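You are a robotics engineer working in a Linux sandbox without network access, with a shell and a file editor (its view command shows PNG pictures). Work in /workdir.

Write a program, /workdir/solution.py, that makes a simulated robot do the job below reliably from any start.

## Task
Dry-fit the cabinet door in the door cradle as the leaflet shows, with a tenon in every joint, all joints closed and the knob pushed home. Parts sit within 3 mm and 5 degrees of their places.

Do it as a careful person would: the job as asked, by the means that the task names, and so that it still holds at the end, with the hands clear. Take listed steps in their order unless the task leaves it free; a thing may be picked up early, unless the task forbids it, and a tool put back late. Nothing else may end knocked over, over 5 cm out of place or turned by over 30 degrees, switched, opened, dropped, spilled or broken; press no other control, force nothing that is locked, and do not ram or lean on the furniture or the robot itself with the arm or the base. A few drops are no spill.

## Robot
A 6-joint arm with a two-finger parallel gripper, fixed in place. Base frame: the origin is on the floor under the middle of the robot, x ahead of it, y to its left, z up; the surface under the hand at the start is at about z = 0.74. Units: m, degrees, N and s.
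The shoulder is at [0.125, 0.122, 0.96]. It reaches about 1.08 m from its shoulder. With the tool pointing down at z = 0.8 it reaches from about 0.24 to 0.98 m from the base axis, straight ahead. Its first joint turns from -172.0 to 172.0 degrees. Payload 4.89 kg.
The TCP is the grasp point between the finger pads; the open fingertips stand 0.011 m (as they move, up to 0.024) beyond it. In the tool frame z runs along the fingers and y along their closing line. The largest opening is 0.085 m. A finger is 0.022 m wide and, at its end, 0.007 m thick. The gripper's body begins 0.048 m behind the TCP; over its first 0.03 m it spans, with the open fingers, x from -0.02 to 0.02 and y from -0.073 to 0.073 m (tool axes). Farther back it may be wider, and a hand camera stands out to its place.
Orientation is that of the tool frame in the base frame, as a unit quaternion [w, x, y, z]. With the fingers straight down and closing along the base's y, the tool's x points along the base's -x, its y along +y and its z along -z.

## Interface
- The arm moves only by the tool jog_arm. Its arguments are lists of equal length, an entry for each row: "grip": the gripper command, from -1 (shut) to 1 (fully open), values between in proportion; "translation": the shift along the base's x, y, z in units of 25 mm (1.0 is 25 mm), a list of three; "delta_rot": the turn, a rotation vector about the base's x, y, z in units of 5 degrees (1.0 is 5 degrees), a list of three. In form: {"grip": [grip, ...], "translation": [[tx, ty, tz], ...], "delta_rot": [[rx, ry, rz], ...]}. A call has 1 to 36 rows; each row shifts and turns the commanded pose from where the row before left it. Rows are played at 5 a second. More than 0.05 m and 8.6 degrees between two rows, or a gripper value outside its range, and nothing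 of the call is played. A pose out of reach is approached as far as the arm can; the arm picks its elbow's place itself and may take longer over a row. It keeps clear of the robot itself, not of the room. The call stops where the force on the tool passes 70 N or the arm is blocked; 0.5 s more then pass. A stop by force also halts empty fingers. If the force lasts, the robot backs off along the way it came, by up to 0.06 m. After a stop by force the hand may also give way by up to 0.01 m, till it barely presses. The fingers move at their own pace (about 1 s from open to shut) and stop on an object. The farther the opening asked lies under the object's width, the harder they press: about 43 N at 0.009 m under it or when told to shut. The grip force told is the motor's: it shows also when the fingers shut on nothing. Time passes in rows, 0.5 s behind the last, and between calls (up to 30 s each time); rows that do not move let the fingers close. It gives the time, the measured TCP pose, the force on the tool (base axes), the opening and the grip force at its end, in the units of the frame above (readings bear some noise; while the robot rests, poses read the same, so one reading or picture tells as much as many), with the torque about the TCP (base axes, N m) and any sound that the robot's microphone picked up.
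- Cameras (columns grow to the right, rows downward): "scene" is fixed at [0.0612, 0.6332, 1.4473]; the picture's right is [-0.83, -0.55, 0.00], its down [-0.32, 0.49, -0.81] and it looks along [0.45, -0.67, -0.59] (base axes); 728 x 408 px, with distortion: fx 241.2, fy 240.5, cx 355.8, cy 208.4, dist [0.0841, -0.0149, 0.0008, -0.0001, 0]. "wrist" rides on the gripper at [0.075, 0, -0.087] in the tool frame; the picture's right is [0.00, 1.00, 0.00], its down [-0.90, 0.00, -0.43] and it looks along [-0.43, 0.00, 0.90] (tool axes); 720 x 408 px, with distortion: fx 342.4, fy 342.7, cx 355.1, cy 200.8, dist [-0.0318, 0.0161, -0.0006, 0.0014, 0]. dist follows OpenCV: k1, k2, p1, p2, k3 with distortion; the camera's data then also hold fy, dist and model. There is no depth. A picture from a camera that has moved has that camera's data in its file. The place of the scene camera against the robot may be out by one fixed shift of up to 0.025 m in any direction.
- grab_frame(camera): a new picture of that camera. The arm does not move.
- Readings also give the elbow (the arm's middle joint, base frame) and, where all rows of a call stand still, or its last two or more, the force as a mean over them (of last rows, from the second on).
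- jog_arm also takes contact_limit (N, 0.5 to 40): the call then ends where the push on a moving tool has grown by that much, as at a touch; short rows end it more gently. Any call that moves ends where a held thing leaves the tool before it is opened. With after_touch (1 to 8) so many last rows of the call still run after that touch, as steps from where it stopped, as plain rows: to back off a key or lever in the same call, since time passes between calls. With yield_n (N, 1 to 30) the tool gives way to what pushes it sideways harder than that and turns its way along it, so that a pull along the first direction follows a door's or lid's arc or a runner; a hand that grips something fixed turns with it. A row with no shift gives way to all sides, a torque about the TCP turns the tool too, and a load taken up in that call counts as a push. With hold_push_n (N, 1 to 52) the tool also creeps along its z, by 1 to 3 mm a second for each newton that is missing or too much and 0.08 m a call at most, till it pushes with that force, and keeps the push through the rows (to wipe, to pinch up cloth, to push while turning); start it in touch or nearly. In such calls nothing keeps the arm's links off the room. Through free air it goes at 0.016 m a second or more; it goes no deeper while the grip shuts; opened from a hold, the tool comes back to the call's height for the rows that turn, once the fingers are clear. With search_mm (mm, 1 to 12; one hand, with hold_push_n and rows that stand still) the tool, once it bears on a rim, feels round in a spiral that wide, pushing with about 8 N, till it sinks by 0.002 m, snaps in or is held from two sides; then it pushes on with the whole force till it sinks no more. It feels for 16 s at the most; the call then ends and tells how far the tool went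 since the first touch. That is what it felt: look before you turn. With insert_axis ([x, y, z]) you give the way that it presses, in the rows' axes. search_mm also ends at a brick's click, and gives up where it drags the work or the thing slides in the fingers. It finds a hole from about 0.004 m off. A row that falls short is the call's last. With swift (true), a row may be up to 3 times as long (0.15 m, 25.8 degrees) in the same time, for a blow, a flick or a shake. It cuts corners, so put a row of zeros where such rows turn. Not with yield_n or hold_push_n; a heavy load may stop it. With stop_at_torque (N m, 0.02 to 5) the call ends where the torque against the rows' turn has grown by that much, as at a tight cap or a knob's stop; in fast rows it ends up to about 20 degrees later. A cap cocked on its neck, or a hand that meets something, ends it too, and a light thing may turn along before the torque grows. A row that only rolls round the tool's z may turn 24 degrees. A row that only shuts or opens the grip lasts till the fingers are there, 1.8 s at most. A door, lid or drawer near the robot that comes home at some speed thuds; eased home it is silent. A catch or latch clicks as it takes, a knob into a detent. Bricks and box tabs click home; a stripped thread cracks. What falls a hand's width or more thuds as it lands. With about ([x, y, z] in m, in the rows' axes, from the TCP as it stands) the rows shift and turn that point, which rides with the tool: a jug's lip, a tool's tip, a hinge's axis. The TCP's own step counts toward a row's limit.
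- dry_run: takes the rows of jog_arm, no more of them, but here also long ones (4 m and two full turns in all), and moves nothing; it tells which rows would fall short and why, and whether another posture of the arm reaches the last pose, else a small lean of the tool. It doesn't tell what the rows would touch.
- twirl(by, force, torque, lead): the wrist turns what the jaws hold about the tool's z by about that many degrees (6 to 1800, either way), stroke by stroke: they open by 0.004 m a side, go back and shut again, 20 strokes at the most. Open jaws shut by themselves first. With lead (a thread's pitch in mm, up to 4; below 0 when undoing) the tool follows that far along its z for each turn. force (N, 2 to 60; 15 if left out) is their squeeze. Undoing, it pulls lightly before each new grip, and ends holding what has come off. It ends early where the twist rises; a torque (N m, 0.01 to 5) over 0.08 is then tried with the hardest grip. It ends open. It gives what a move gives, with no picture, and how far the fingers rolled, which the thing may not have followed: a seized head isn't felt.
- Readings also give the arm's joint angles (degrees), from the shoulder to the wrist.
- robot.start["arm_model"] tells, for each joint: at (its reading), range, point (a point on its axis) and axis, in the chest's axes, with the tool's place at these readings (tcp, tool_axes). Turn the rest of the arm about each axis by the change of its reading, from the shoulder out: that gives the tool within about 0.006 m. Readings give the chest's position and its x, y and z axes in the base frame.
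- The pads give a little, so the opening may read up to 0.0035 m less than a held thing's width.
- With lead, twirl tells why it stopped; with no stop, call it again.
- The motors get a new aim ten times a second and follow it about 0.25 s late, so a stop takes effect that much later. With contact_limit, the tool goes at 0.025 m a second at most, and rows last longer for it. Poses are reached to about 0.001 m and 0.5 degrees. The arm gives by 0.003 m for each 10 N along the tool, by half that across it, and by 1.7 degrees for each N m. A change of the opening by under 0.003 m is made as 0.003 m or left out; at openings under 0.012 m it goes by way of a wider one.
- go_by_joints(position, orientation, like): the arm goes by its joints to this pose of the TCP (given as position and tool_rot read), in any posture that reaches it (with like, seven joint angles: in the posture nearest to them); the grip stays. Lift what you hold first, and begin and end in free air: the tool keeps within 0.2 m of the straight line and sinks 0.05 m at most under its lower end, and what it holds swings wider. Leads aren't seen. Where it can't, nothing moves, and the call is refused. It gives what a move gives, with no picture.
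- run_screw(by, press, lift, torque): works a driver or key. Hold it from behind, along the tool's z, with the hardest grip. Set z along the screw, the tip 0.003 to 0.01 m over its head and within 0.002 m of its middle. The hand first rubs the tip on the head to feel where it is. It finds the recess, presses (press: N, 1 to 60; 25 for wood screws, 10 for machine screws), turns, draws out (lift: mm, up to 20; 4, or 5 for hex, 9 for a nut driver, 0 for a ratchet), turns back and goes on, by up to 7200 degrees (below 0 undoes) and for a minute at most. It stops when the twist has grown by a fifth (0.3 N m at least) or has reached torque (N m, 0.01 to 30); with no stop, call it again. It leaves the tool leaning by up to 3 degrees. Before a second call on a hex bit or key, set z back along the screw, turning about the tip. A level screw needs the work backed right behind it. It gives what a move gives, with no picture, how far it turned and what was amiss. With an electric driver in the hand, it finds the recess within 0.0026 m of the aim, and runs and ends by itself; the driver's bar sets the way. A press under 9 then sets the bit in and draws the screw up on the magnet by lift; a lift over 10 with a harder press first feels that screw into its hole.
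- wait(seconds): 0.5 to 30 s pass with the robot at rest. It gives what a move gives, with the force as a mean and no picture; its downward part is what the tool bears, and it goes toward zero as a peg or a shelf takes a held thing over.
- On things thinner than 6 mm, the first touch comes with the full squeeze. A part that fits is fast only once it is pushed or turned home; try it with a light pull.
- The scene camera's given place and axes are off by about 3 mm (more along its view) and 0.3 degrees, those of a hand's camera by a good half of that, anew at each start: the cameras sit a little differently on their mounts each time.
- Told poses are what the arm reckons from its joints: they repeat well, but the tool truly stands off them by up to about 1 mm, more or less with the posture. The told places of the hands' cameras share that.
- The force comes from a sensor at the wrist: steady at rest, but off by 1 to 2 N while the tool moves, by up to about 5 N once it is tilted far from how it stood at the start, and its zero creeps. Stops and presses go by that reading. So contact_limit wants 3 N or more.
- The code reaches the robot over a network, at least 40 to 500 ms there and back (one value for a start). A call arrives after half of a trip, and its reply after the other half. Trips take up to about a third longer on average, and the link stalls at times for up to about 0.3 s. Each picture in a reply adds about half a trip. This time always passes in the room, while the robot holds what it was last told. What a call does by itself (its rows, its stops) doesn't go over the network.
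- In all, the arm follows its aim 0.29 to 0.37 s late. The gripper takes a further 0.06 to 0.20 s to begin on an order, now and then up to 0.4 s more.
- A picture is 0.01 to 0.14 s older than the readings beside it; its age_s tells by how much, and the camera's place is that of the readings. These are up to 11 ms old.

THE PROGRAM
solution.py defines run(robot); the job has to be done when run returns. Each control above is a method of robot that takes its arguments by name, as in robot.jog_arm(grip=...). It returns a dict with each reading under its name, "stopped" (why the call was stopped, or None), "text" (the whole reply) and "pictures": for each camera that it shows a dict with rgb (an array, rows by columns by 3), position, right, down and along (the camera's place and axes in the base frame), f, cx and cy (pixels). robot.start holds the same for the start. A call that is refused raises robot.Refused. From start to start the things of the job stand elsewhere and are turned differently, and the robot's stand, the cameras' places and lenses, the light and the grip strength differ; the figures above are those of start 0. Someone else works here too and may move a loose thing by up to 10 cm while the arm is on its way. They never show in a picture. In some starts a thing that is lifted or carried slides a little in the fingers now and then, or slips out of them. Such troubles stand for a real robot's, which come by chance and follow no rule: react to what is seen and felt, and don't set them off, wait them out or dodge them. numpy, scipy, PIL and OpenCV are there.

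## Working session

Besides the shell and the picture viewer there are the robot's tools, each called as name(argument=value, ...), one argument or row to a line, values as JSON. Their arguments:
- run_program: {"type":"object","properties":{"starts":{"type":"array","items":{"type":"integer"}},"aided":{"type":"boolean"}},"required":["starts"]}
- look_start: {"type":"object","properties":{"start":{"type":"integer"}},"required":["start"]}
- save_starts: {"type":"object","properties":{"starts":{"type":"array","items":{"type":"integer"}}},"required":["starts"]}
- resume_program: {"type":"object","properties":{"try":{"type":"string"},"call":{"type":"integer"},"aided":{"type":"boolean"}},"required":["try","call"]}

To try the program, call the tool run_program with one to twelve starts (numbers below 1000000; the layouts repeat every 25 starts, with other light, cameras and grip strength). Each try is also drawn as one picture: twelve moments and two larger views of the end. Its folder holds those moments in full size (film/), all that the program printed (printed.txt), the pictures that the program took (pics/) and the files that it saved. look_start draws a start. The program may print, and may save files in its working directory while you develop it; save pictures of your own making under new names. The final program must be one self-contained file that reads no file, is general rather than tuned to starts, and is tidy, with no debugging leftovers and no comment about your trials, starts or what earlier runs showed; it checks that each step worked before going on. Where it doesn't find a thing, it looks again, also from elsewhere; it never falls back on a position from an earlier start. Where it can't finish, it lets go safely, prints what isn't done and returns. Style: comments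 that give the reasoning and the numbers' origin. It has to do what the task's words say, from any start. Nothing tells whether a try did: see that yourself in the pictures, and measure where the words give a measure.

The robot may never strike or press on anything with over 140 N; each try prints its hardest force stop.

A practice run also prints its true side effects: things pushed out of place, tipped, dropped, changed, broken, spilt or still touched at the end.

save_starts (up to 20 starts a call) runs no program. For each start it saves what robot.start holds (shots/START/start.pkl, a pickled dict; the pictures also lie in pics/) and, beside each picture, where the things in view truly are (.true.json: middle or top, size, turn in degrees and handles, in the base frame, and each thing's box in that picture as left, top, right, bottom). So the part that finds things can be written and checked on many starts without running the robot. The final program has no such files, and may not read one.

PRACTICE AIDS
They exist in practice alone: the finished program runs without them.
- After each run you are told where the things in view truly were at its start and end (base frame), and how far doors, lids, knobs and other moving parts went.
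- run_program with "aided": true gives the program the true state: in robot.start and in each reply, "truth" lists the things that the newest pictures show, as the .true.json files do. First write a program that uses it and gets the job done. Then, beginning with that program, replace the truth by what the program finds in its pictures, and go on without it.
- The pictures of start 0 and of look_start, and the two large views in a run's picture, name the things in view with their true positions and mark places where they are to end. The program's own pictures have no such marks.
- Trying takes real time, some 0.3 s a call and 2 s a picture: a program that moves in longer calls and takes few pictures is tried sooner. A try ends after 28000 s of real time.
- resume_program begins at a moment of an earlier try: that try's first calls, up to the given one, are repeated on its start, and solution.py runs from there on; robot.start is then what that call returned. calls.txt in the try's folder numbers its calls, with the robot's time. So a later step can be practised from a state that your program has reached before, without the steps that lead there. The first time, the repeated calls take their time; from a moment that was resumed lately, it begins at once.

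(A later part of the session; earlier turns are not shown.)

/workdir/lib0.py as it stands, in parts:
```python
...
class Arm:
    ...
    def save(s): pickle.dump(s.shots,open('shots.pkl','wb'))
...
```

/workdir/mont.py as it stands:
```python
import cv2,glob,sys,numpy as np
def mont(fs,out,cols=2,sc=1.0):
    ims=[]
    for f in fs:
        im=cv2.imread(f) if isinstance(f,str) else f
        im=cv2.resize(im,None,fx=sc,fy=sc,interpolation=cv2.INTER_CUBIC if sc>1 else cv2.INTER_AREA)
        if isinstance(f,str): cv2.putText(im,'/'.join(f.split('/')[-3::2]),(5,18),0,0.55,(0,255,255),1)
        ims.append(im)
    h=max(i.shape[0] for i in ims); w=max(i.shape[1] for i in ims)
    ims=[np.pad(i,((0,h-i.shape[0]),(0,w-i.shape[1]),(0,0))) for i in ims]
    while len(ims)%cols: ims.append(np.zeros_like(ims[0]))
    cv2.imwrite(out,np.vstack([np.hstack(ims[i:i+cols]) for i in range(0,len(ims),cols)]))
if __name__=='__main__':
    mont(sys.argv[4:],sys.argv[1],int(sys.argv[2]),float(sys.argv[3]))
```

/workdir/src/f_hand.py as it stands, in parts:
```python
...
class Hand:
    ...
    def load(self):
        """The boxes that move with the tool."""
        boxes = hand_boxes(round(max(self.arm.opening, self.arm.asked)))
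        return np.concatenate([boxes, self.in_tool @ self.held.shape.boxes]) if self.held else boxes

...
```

run_program(
  starts=[226,238,239,241,245],
  aided=false,
)

```text
start 226: the program ran to its end; ended at 1547 s after 1121 calls; force stops 0; side effects: none; picture: runs/068_start226/film.png
truly, at the start (base frame, m): plain door stile middle [0.738, -0.229, 0.762], turned -90.0 degrees; bored door stile middle [0.46, -0.276, 0.762], turned -102.0 degrees; door end rail middle [0.657, 0.015, 0.795], turned -173.0 degrees; beech tenon middle [0.654, -0.509, 0.772], turned -116.0 degrees; beech tenon middle [0.675, -0.59, 0.772], turned -116.0 degrees; twin-grooved rail middle [0.555, -0.144, 0.795], turned -124.0 degrees; beech tenon middle [0.626, -0.566, 0.772], turned -116.0 degrees; beech tenon middle [0.753, -0.557, 0.772], turned -116.0 degrees; door end rail middle [0.795, -0.172, 0.795], turned -115.0 degrees; beech tenon middle [0.703, -0.533, 0.772], turned -116.0 degrees; beech tenon middle [0.725, -0.615, 0.772], turned -116.0 degrees; walnut door panel middle [0.684, 0.128, 0.81], turned -84.0 degrees; walnut door panel middle [0.744, 0.134, 0.81], turned -84.0 degrees; walnut door knob middle [0.567, -0.313, 0.76], turned 148.0 degrees; tenon block middle [0.662, -0.549, 0.752], turned -116.0 degrees
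truly, at the end (base frame, m): plain door stile middle [0.66, -0.2, 0.774], turned -90.0 degrees; bored door stile middle [0.66, -0.2, 0.929], turned -90.0 degrees; door end rail middle [0.661, -0.327, 0.852], turned 90.0 degrees; twin-grooved rail middle [0.66, -0.2, 0.852], turned -90.0 degrees; door end rail middle [0.659, -0.073, 0.852], turned -90.0 degrees; walnut door panel middle [0.66, -0.137, 0.851], turned -89.0 degrees; walnut door panel middle [0.661, -0.263, 0.851], turned -90.0 degrees; walnut door knob middle [0.644, -0.2, 0.938], turned 93.0 degrees; rail stand middle [0.625, 0.121, 0.752], turned -84.0 degrees
Searching: the tenon has slipped out of the fingers.
The door is fitted together and the knob is home.

start 238: the program ran to its end; ended at 1953 s after 1188 calls; force stops 0; side effects: none; picture: runs/068_start238/film.png
truly, at the start (base frame, m): plain door stile middle [0.682, -0.177, 0.762], turned 92.0 degrees; bored door stile middle [0.611, -0.138, 0.762], turned -98.0 degrees; door end rail middle [0.83, 0.109, 0.795], turned -113.0 degrees; beech tenon middle [0.704, -0.41, 0.772], turned -79.0 degrees; beech tenon middle [0.77, -0.462, 0.772], turned -79.0 degrees; twin-grooved rail middle [0.618, 0.089, 0.795], turned 134.0 degrees; beech tenon middle [0.716, -0.472, 0.772], turned -79.0 degrees; beech tenon middle [0.812, -0.389, 0.772], turned -79.0 degrees; door end rail middle [0.946, 0.111, 0.795], turned -143.0 degrees; beech tenon middle [0.758, -0.399, 0.772], turned -79.0 degrees; beech tenon middle [0.824, -0.452, 0.772], turned -79.0 degrees; walnut door panel middle [0.766, 0.224, 0.81], turned -95.0 degrees; walnut door panel middle [0.826, 0.218, 0.81], turned -95.0 degrees; walnut door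 knob middle [0.867, -0.324, 0.76], turned 87.0 degrees
truly, at the end (base frame, m): plain door stile middle [0.81, -0.1, 0.774], turned 90.0 degrees; bored door stile middle [0.81, -0.1, 0.93], turned -90.0 degrees; door end rail middle [0.809, 0.027, 0.852], turned -90.0 degrees; twin-grooved rail middle [0.81, -0.1, 0.852], turned 90.0 degrees; door end rail middle [0.811, -0.226, 0.852], turned 90.0 degrees; walnut door panel middle [0.81, -0.037, 0.851], turned -90.0 degrees; walnut door panel middle [0.81, -0.163, 0.851], turned -90.0 degrees; walnut door knob middle [0.794, -0.1, 0.938], turned -86.0 degrees
Searching: the knob is not where it was seen.
Trying again: the first panel sticks 4 mm short of home.
Searching: the knob has slipped out of the fingers.
The door is fitted together and the knob is home.

start 239: the program ran to its end; ended at 1494 s after 1107 calls; force stops 0; side effects: none; picture: runs/068_start239/film.png
truly, at the start (base frame, m): plain door stile middle [0.689, 0.036, 0.762], turned -97.0 degrees; bored door stile middle [0.586, 0.004, 0.762], turned 83.0 degrees; door end rail middle [0.652, 0.232, 0.795], turned -69.0 degrees; beech tenon middle [0.691, -0.217, 0.772], turned -107.0 degrees; beech tenon middle [0.725, -0.294, 0.772], turned -107.0 degrees; twin-grooved rail middle [0.596, 0.33, 0.795], turned -131.0 degrees; beech tenon middle [0.673, -0.278, 0.772], turned -107.0 degrees; beech tenon middle [0.797, -0.249, 0.772], turned -107.0 degrees; door end rail middle [0.817, 0.429, 0.795], turned 102.0 degrees; beech tenon middle [0.744, -0.233, 0.772], turned -107.0 degrees; beech tenon middle [0.778, -0.31, 0.772], turned -107.0 degrees; walnut door panel middle [0.909, 0.3, 0.81], turned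 -90.0 degrees; walnut door panel middle [0.969, 0.3, 0.81], turned -90.0 degrees
truly, at the end (base frame, m): plain door stile middle [0.81, 0.001, 0.774], turned -90.0 degrees; bored door stile middle [0.809, 0.001, 0.929], turned -90.0 degrees; door end rail middle [0.81, 0.127, 0.852], turned -90.0 degrees; twin-grooved rail middle [0.81, 0.0, 0.852], turned -89.0 degrees; door end rail middle [0.81, -0.126, 0.852], turned 90.0 degrees; walnut door panel middle [0.81, 0.064, 0.851], turned -90.0 degrees; walnut door panel middle [0.81, -0.062, 0.851], turned -90.0 degrees; walnut door knob middle [0.793, 0.001, 0.938], turned 84.0 degrees; tenon block middle [0.706, -0.255, 0.752], turned -107.0 degrees
Searching: the knob is not where it was seen.
The door is fitted together and the knob is home.

start 241: the program ran to its end; ended at 1304 s after 1024 calls; force stops 0; side effects: none; picture: runs/068_start241/film.png
truly, at the start (base frame, m): plain door stile middle [0.683, -0.165, 0.762], turned -88.0 degrees; bored door stile middle [0.573, -0.223, 0.762], turned -90.0 degrees; door end rail middle [0.649, 0.019, 0.795], turned 20.0 degrees; beech tenon middle [0.791, -0.465, 0.772], turned -108.0 degrees; beech tenon middle [0.823, -0.543, 0.772], turned -108.0 degrees; twin-grooved rail middle [0.612, 0.235, 0.795], turned -98.0 degrees; beech tenon middle [0.771, -0.526, 0.772], turned -108.0 degrees; beech tenon middle [0.895, -0.499, 0.772], turned -108.0 degrees; door end rail middle [0.852, 0.285, 0.795], turned 33.0 degrees; beech tenon middle [0.843, -0.482, 0.772], turned -108.0 degrees; beech tenon middle [0.875, -0.56, 0.772], turned -108.0 degrees; walnut door panel middle [0.81, 0.15, 0.81], turned -90.0 degrees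; walnut door panel middle [0.87, 0.15, 0.81], turned -90.0 degrees; walnut door knob middle [0.631, -0.342, 0.76], turned -8.0 degrees; rail stand middle [0.75, 0.15, 0.752], turned -90.0 degrees
truly, at the end (base frame, m): plain door stile middle [0.81, -0.149, 0.774], turned -90.0 degrees; bored door stile middle [0.81, -0.149, 0.929], turned -90.0 degrees; door end rail middle [0.81, -0.022, 0.852], turned -90.0 degrees; twin-grooved rail middle [0.81, -0.15, 0.852], turned -90.0 degrees; door end rail middle [0.81, -0.276, 0.852], turned 90.0 degrees; walnut door panel middle [0.81, -0.086, 0.851], turned -90.0 degrees; walnut door panel middle [0.81, -0.213, 0.851], turned -90.0 degrees; walnut door knob middle [0.794, -0.149, 0.937], turned -88.0 degrees
The door is fitted together and the knob is home.

start 245: the program ran to its end; ended at 1337 s after 1029 calls; force stops 0; side effects: none; picture: runs/068_start245/film.png
truly, at the start (base frame, m): plain door stile middle [0.547, -0.23, 0.762], turned -98.0 degrees; bored door stile middle [0.441, -0.18, 0.762], turned 94.0 degrees; door end rail middle [0.548, -0.038, 0.795], turned 117.0 degrees; beech tenon middle [0.609, -0.517, 0.772], turned -90.0 degrees; beech tenon middle [0.664, -0.581, 0.772], turned -90.0 degrees; twin-grooved rail middle [0.811, 0.215, 0.795], turned -114.0 degrees; beech tenon middle [0.609, -0.581, 0.772], turned -90.0 degrees; beech tenon middle [0.719, -0.517, 0.772], turned -90.0 degrees; door end rail middle [0.65, 0.213, 0.795], turned 159.0 degrees; beech tenon middle [0.664, -0.517, 0.772], turned -90.0 degrees; beech tenon middle [0.719, -0.581, 0.772], turned -90.0 degrees; walnut door panel middle [0.669, 0.083, 0.81], turned -93.0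 degrees; walnut door panel middle [0.728, 0.079, 0.81], turned -93.0 degrees; walnut door knob middle [0.568, -0.418, 0.76], turned -175.0 degrees; rail stand middle [0.609, 0.086, 0.752], turned -93.0 degrees
truly, at the end (base frame, m): plain door stile middle [0.661, -0.2, 0.774], turned -90.0 degrees; bored door stile middle [0.661, -0.2, 0.93], turned -90.0 degrees; door end rail middle [0.661, -0.072, 0.852], turned -90.0 degrees; twin-grooved rail middle [0.661, -0.2, 0.852], turned -90.0 degrees; door end rail middle [0.661, -0.327, 0.852], turned 90.0 degrees; walnut door panel middle [0.661, -0.137, 0.851], turned -90.0 degrees; walnut door panel middle [0.661, -0.263, 0.851], turned -90.0 degrees; walnut door knob middle [0.645, -0.2, 0.937], turned 89.0 degrees; rail stand middle [0.609, 0.086, 0.752], turned -93.0 degrees
Searching: the tenon has slipped out of the fingers.
The door is fitted together and the knob is home.
```

```bash
cd /workdir; for s in 226 238 239 241 245; do echo "== $s"; cat runs/068_start$s/printed.txt; done; cmp solution.py final_d.py && echo same; grep -n "open(\|np.load\|pickle\|truth\|imwrite\|\.save(" solution.py | head
```

```text
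== 226
Searching: the tenon has slipped out of the fingers.
The door is fitted together and the knob is home.
== 238
Searching: the knob is not where it was seen.
Trying again: the first panel sticks 4 mm short of home.
Searching: the knob has slipped out of the fingers.
The door is fitted together and the knob is home.
== 239
Searching: the knob is not where it was seen.
The door is fitted together and the knob is home.
== 241
The door is fitted together and the knob is home.
== 245
Searching: the tenon has slipped out of the fingers.
The door is fitted together and the knob is home.
same
```

View /workdir/runs/068_start238/film.png

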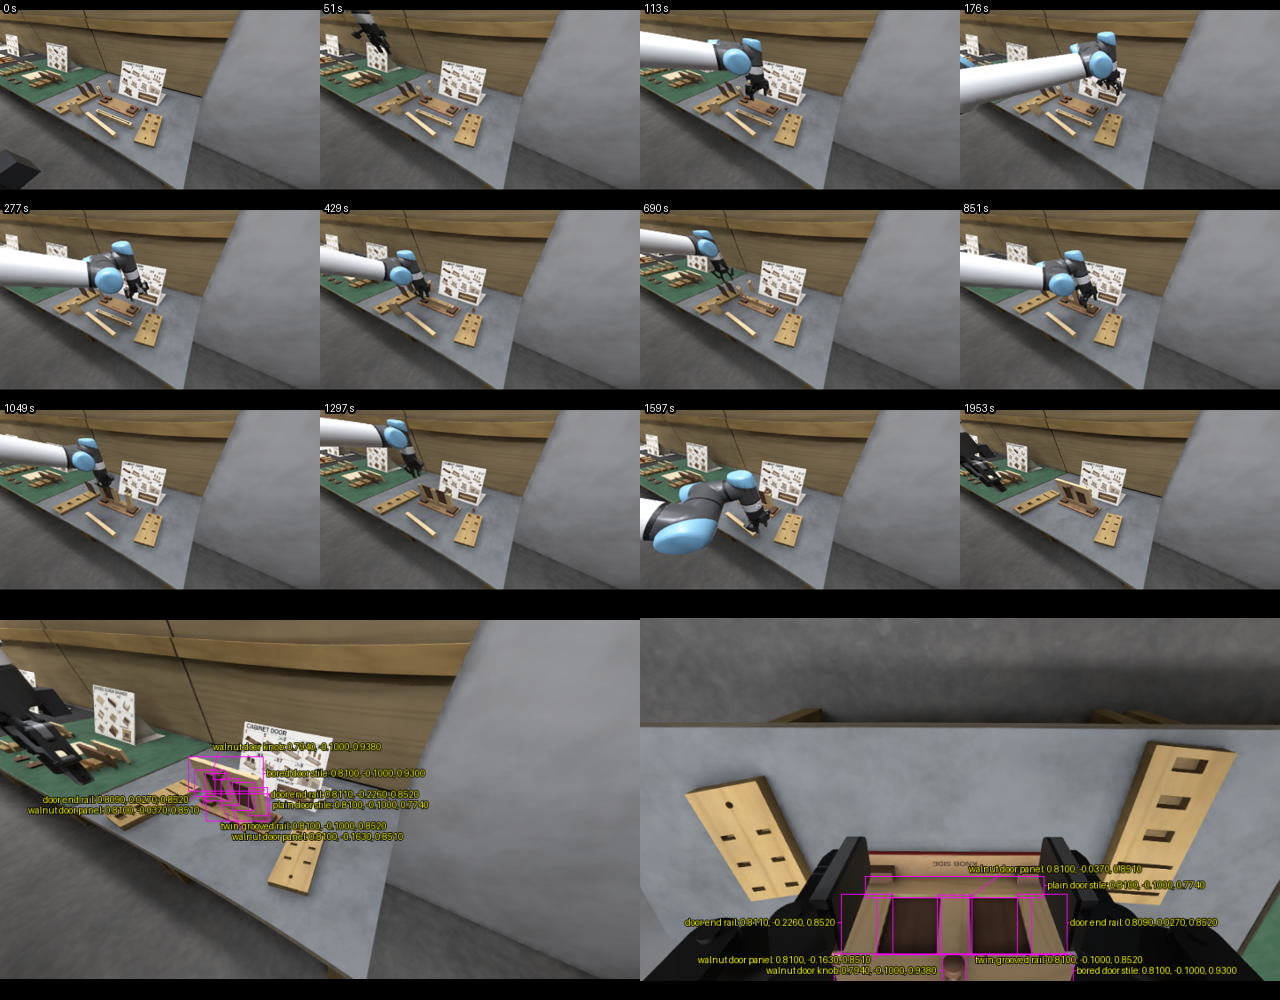

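```bash
cd /workdir; python3 - <<'E'
from PIL import Image, ImageDraw
ims=[]
for s in (226,239,241,245):
    im=Image.open(f'runs/068_start{s}/film.png').convert('RGB')
    w,h=im.size
    c=im.crop((0,int(h*0.615),w,h-15)); ImageDraw.Draw(c).text((5,5),str(s),fill=(255,255,255)); ims.append(c)
W=ims[0].width; H=sum(i.height for i in ims)
o=Image.new('RGB',(W,H)); y=0
for i in ims: o.paste(i,(0,y)); y+=i.height
o.save('pics/ends068.png'); print(o.size)
E
grep -n "not where it was seen" -B25 -A12 solution.py | head -150; cat last.py; ls runs/068_start239/pics | wc -l; ls runs/068_start239/pics | head -20
```

```text
(1280, 1480)
1087-
1088-    def look(self):
1089-        self.play([np.zeros(6)])  # the arm comes to rest, and the reading is as new as the picture
1090-        picture = self.robot.grab_frame(camera="wrist")["pictures"]["wrist"]
1091-        return View(self.lens, picture, self.tool[:3, 3], self.opening)
1092-
1093-
1094-# ---------------------------------------------------------------------------------------------
1095-# Handling: getting about without touching, and taking, carrying and letting go of parts
1096-# ---------------------------------------------------------------------------------------------
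1097-
1098-OVER_LOOSE_PARTS = TABLE + 155  # a panel in the stand, the tallest of them, ends 132 mm up
1099-ROOMY = 25.0                    # the gap kept on the way, where there is that much room
1100-SEEN = 0.42                     # a thing that is there agrees by 0.55 to 0.9, others by under 0.35
1101-BORE_SEEN = 0.06                # a bore differs from the wood by 0.1 to 0.7, mere grain by under 0.04
1102-
1103-
1104-class Blocked(Failed):
1105-    """The arm does not get to a pose."""
1106-
1107-
1108-class Lost(Failed):
1109-    """A part is not where it was last seen."""
1110-
1111-    def __init__(self, part):
1112:        super().__init__(f"the {part.shape.name} is not where it was seen")
1113-        self.part = part
1114-
1115-
1116-class Grasp:
1117-    """A way to hold a part: the tool's pose in the part's frame, and the width between the pads."""
1118-
1119-    def __init__(self, tool, width, pads, back, cost, for_fitting, play=10):
1120-        self.tool, self.width, self.cost = tool, width, cost
1121-        self.pads = pads                # the middle of their hold, in the tool frame
1122-        self.back = shift(z=-back)      # the step along its axis that takes the tool clear of the part
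1123-        self.for_fitting = for_fitting  # whether the part can go into the door held like this
1124-        self.opening = min(WIDEST, width + 2 * play)  # with which the fingers come and go
import sys,glob,json,cv2,numpy as np
from mont import mont
run,a,b,cols,sc=sys.argv[1],int(sys.argv[2]),int(sys.argv[3]),int(sys.argv[4]),float(sys.argv[5])
fs=sorted(glob.glob(f'runs/{run}/pics/*_wrist.png'),key=lambda f:int(f.split('/')[-1].split('_')[0]))
ims=[]
for f in fs:
    n=int(f.split('/')[-1].split('_')[0])
    if a<=n<=b:
        j=json.load(open(f[:-3]+'json')); print(n,np.round(np.array(j['position'])*1000,1),np.round(j['along'],2))
        im=cv2.imread(f); cv2.putText(im,f'{n}',(5,40),0,1.4,(0,255,255),3); ims.append(im)
mont(ims,'pics/seq.png',cols,sc); print(len(ims))
414
000_scene.json
000_scene.png
000_wrist.json
000_wrist.png
004_wrist.json
004_wrist.png
008_wrist.json
008_wrist.png
011_wrist.json
011_wrist.png
015_wrist.json
015_wrist.png
018_wrist.json
018_wrist.png
022_wrist.json
022_wrist.png
025_wrist.json
025_wrist.png
029_wrist.json
029_wrist.png
```

View /workdir/pics/ends068.png

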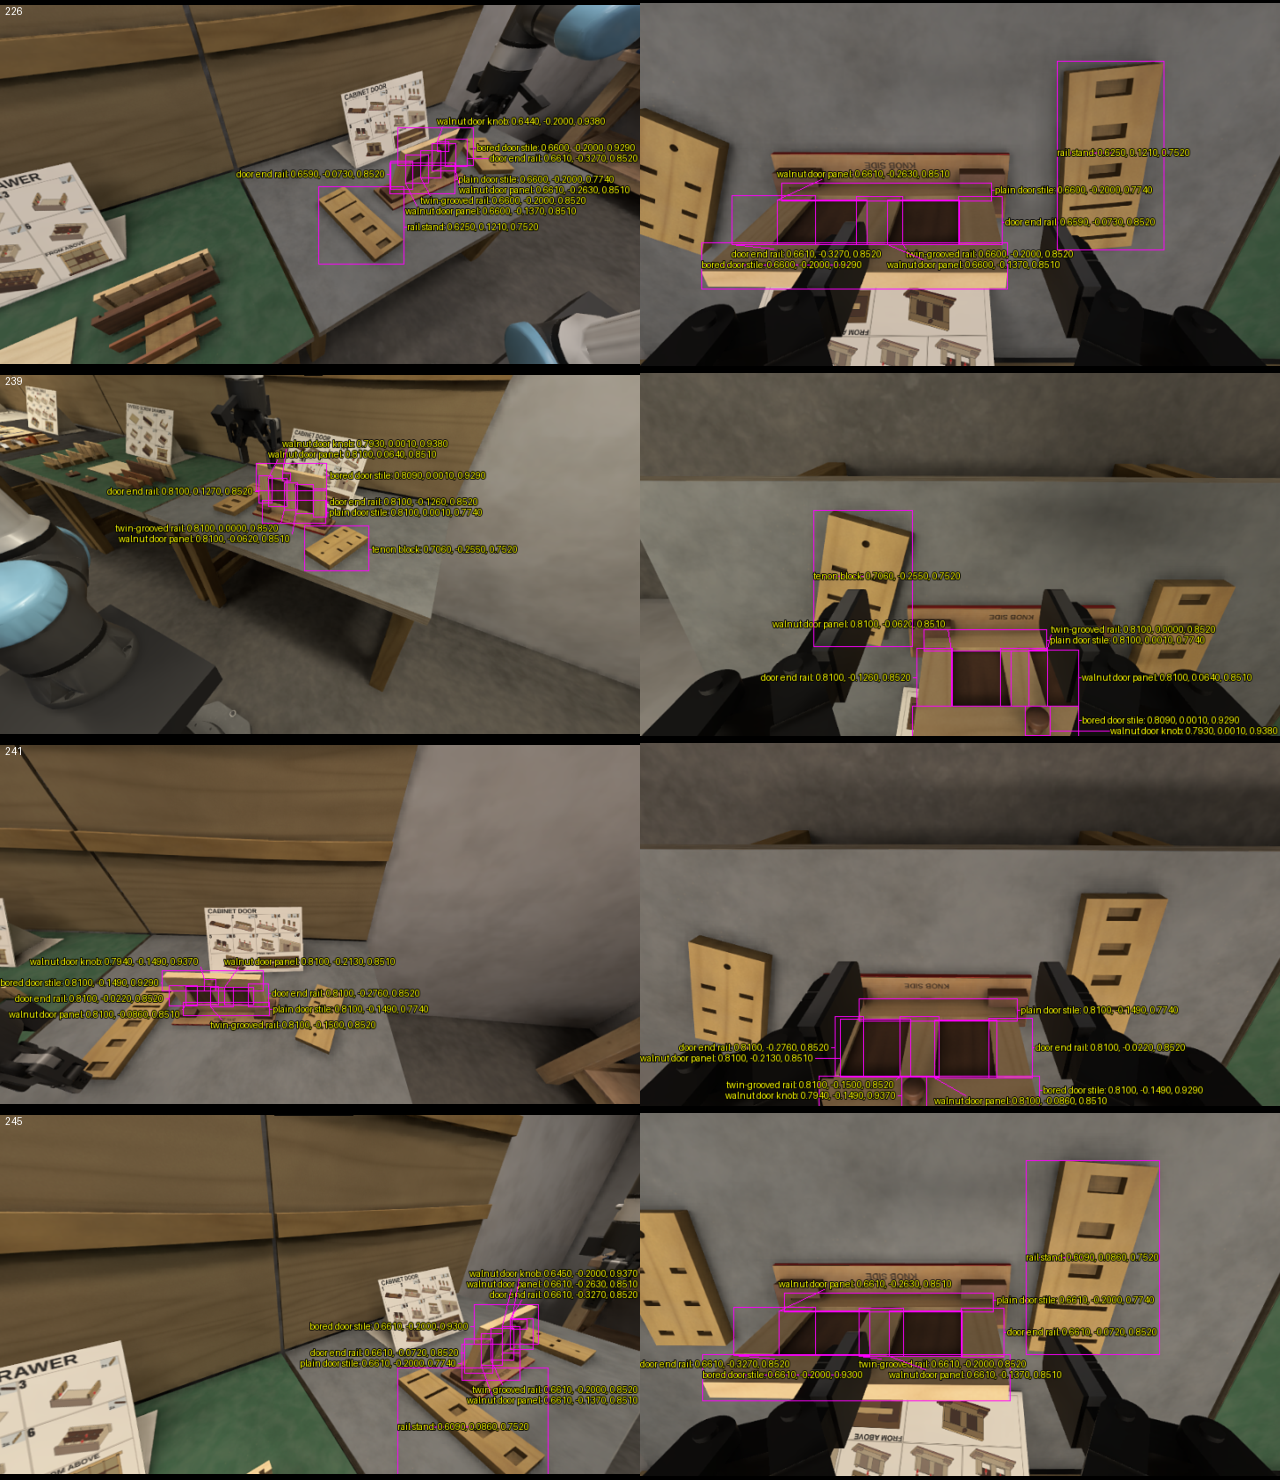

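```bash
cd /workdir; python3 - <<'E'
import glob,json,cv2,numpy as np
def crops(run,P,nmax=12,lim=10**9):
    out=[]
    for f in sorted(glob.glob(f'runs/{run}/pics/*_wrist.png'),key=lambda f:int(f.split('/')[-1].split('_')[0])):
        n=int(f.split('/')[-1].split('_')[0])
        if n>lim: break
        j=json.load(open(f[:-3]+'json'))
        if 'position' not in j: continue
        d=np.array(P)-np.array(j['position']); z=d@np.array(j['along'])
        if z<0.08: continue
        ff=j.get('f',j.get('fx'))
        u=j['cx']+ff*(d@np.array(j['right']))/z; v=j['cy']+ff*(d@np.array(j['down']))/z
        if not(40<u<680 and 30<v<260): continue
        im=cv2.imread(f); r=int(ff*0.11/z)
        c=cv2.getRectSubPix(im,(2*r,2*r),(float(u),float(v))); c=cv2.resize(c,(200,200))
        cv2.circle(c,(100,100),18,(0,255,255),1); cv2.putText(c,str(n),(3,18),0,0.6,(0,255,255),2); out.append(c)
    print(run,len(out))
    out=out[:nmax]
    while len(out)<nmax: out.append(np.zeros((200,200,3),np.uint8))
    return np.vstack([np.hstack(out[:6]),np.hstack(out[6:12])])
a=crops('068_start238',[0.867,-0.324,0.76])
cv2.imwrite('pics/knob238.png',a)
E
ls runs/067_start232 runs/068_start239
```

```text
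068_start238 61
runs/067_start232:
calls.txt
film
film.png
pics
printed.txt
solution.py

runs/068_start239:
calls.txt
film
film.png
pics
printed.txt
solution.py
```

View /workdir/pics/knob238.png

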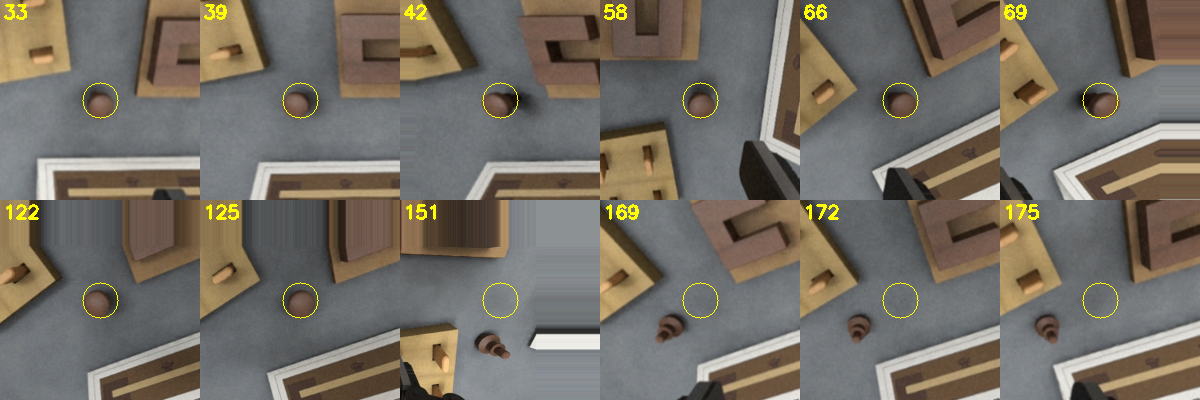

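```bash
cd /workdir; sed -n '118,156p' runs/068_start238/calls.txt | cut -c1-230; python3 last.py 068_start238 118 175 4 0.45
```

```text
118 198.4 s grab_frame
119 200.7 s jog_arm
120 202.5 s jog_arm
121 204.5 s jog_arm
122 206.1 s jog_arm
123 207.3 s jog_arm
124 207.7 s grab_frame
125 209.6 s jog_arm
126 210.9 s jog_arm
127 211.3 s grab_frame
128 213.1 s jog_arm
129 215.9 s jog_arm
130 217.5 s jog_arm
131 218.8 s jog_arm
132 219.1 s grab_frame
133 220.9 s jog_arm
134 222.1 s jog_arm
135 222.5 s grab_frame
136 225.2 s jog_arm
137 226.6 s jog_arm
138 230.2 s jog_arm
139 231.4 s jog_arm
140 231.7 s grab_frame
141 233.9 s jog_arm
142 235.2 s jog_arm
143 235.5 s grab_frame
144 237.8 s jog_arm
145 238.9 s jog_arm
146 239.3 s grab_frame
147 243.5 s jog_arm
148 244.7 s jog_arm
149 245.1 s grab_frame
150 247.7 s jog_arm
151 248.9 s jog_arm
152 249.2 s grab_frame
153 261.9 s jog_arm
154 263.3 s jog_arm
155 264.5 s jog_arm
156 264.9 s grab_frame
118 [ 823.7   52.8 1021.2] [ 0.39  0.05 -0.92]
122 [ 836.1 -254.2 1020.5] [ 0.48 -0.18 -0.86]
125 [ 798.3 -357.3 1021.3] [ 0.48 -0.18 -0.86]
131 [844.8  50.6 910.1] [ 0.   -0.43 -0.9 ]
135 [776.1  51.6 910. ] [-0.01 -0.43 -0.9 ]
140 [ 776.  -218.2  910.3] [-0.01 -0.43 -0.9 ]
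144 [ 844.2 -218.7  910. ] [ 0.   -0.43 -0.9 ]
151 [ 722.1 -293.6  936.4] [ 0.01 -0.43 -0.9 ]
154 [ 650.6 -295.9  936.1] [ 0.02 -0.43 -0.9 ]
160 [642.6 -25.7 935.5] [ 0.01 -0.43 -0.9 ]
163 [712.4 -22.7 935.8] [ 0.01 -0.43 -0.9 ]
169 [ 774.2 -121.4 1091.8] [ 0.47 -0.18 -0.86]
172 [ 718.5 -268.4 1090.8] [ 0.48 -0.18 -0.86]
175 [ 662.3 -416.5 1090.7] [ 0.48 -0.18 -0.86]
14
```

View /workdir/pics/seq.png

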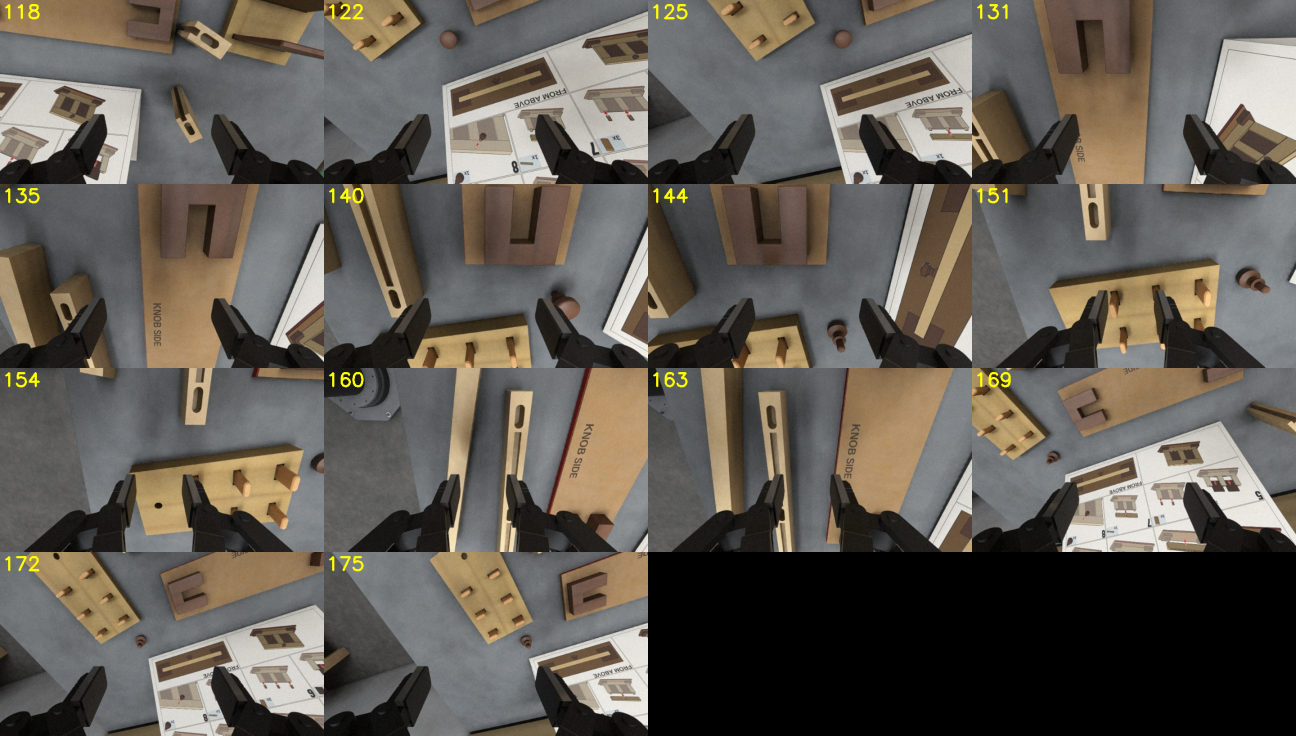

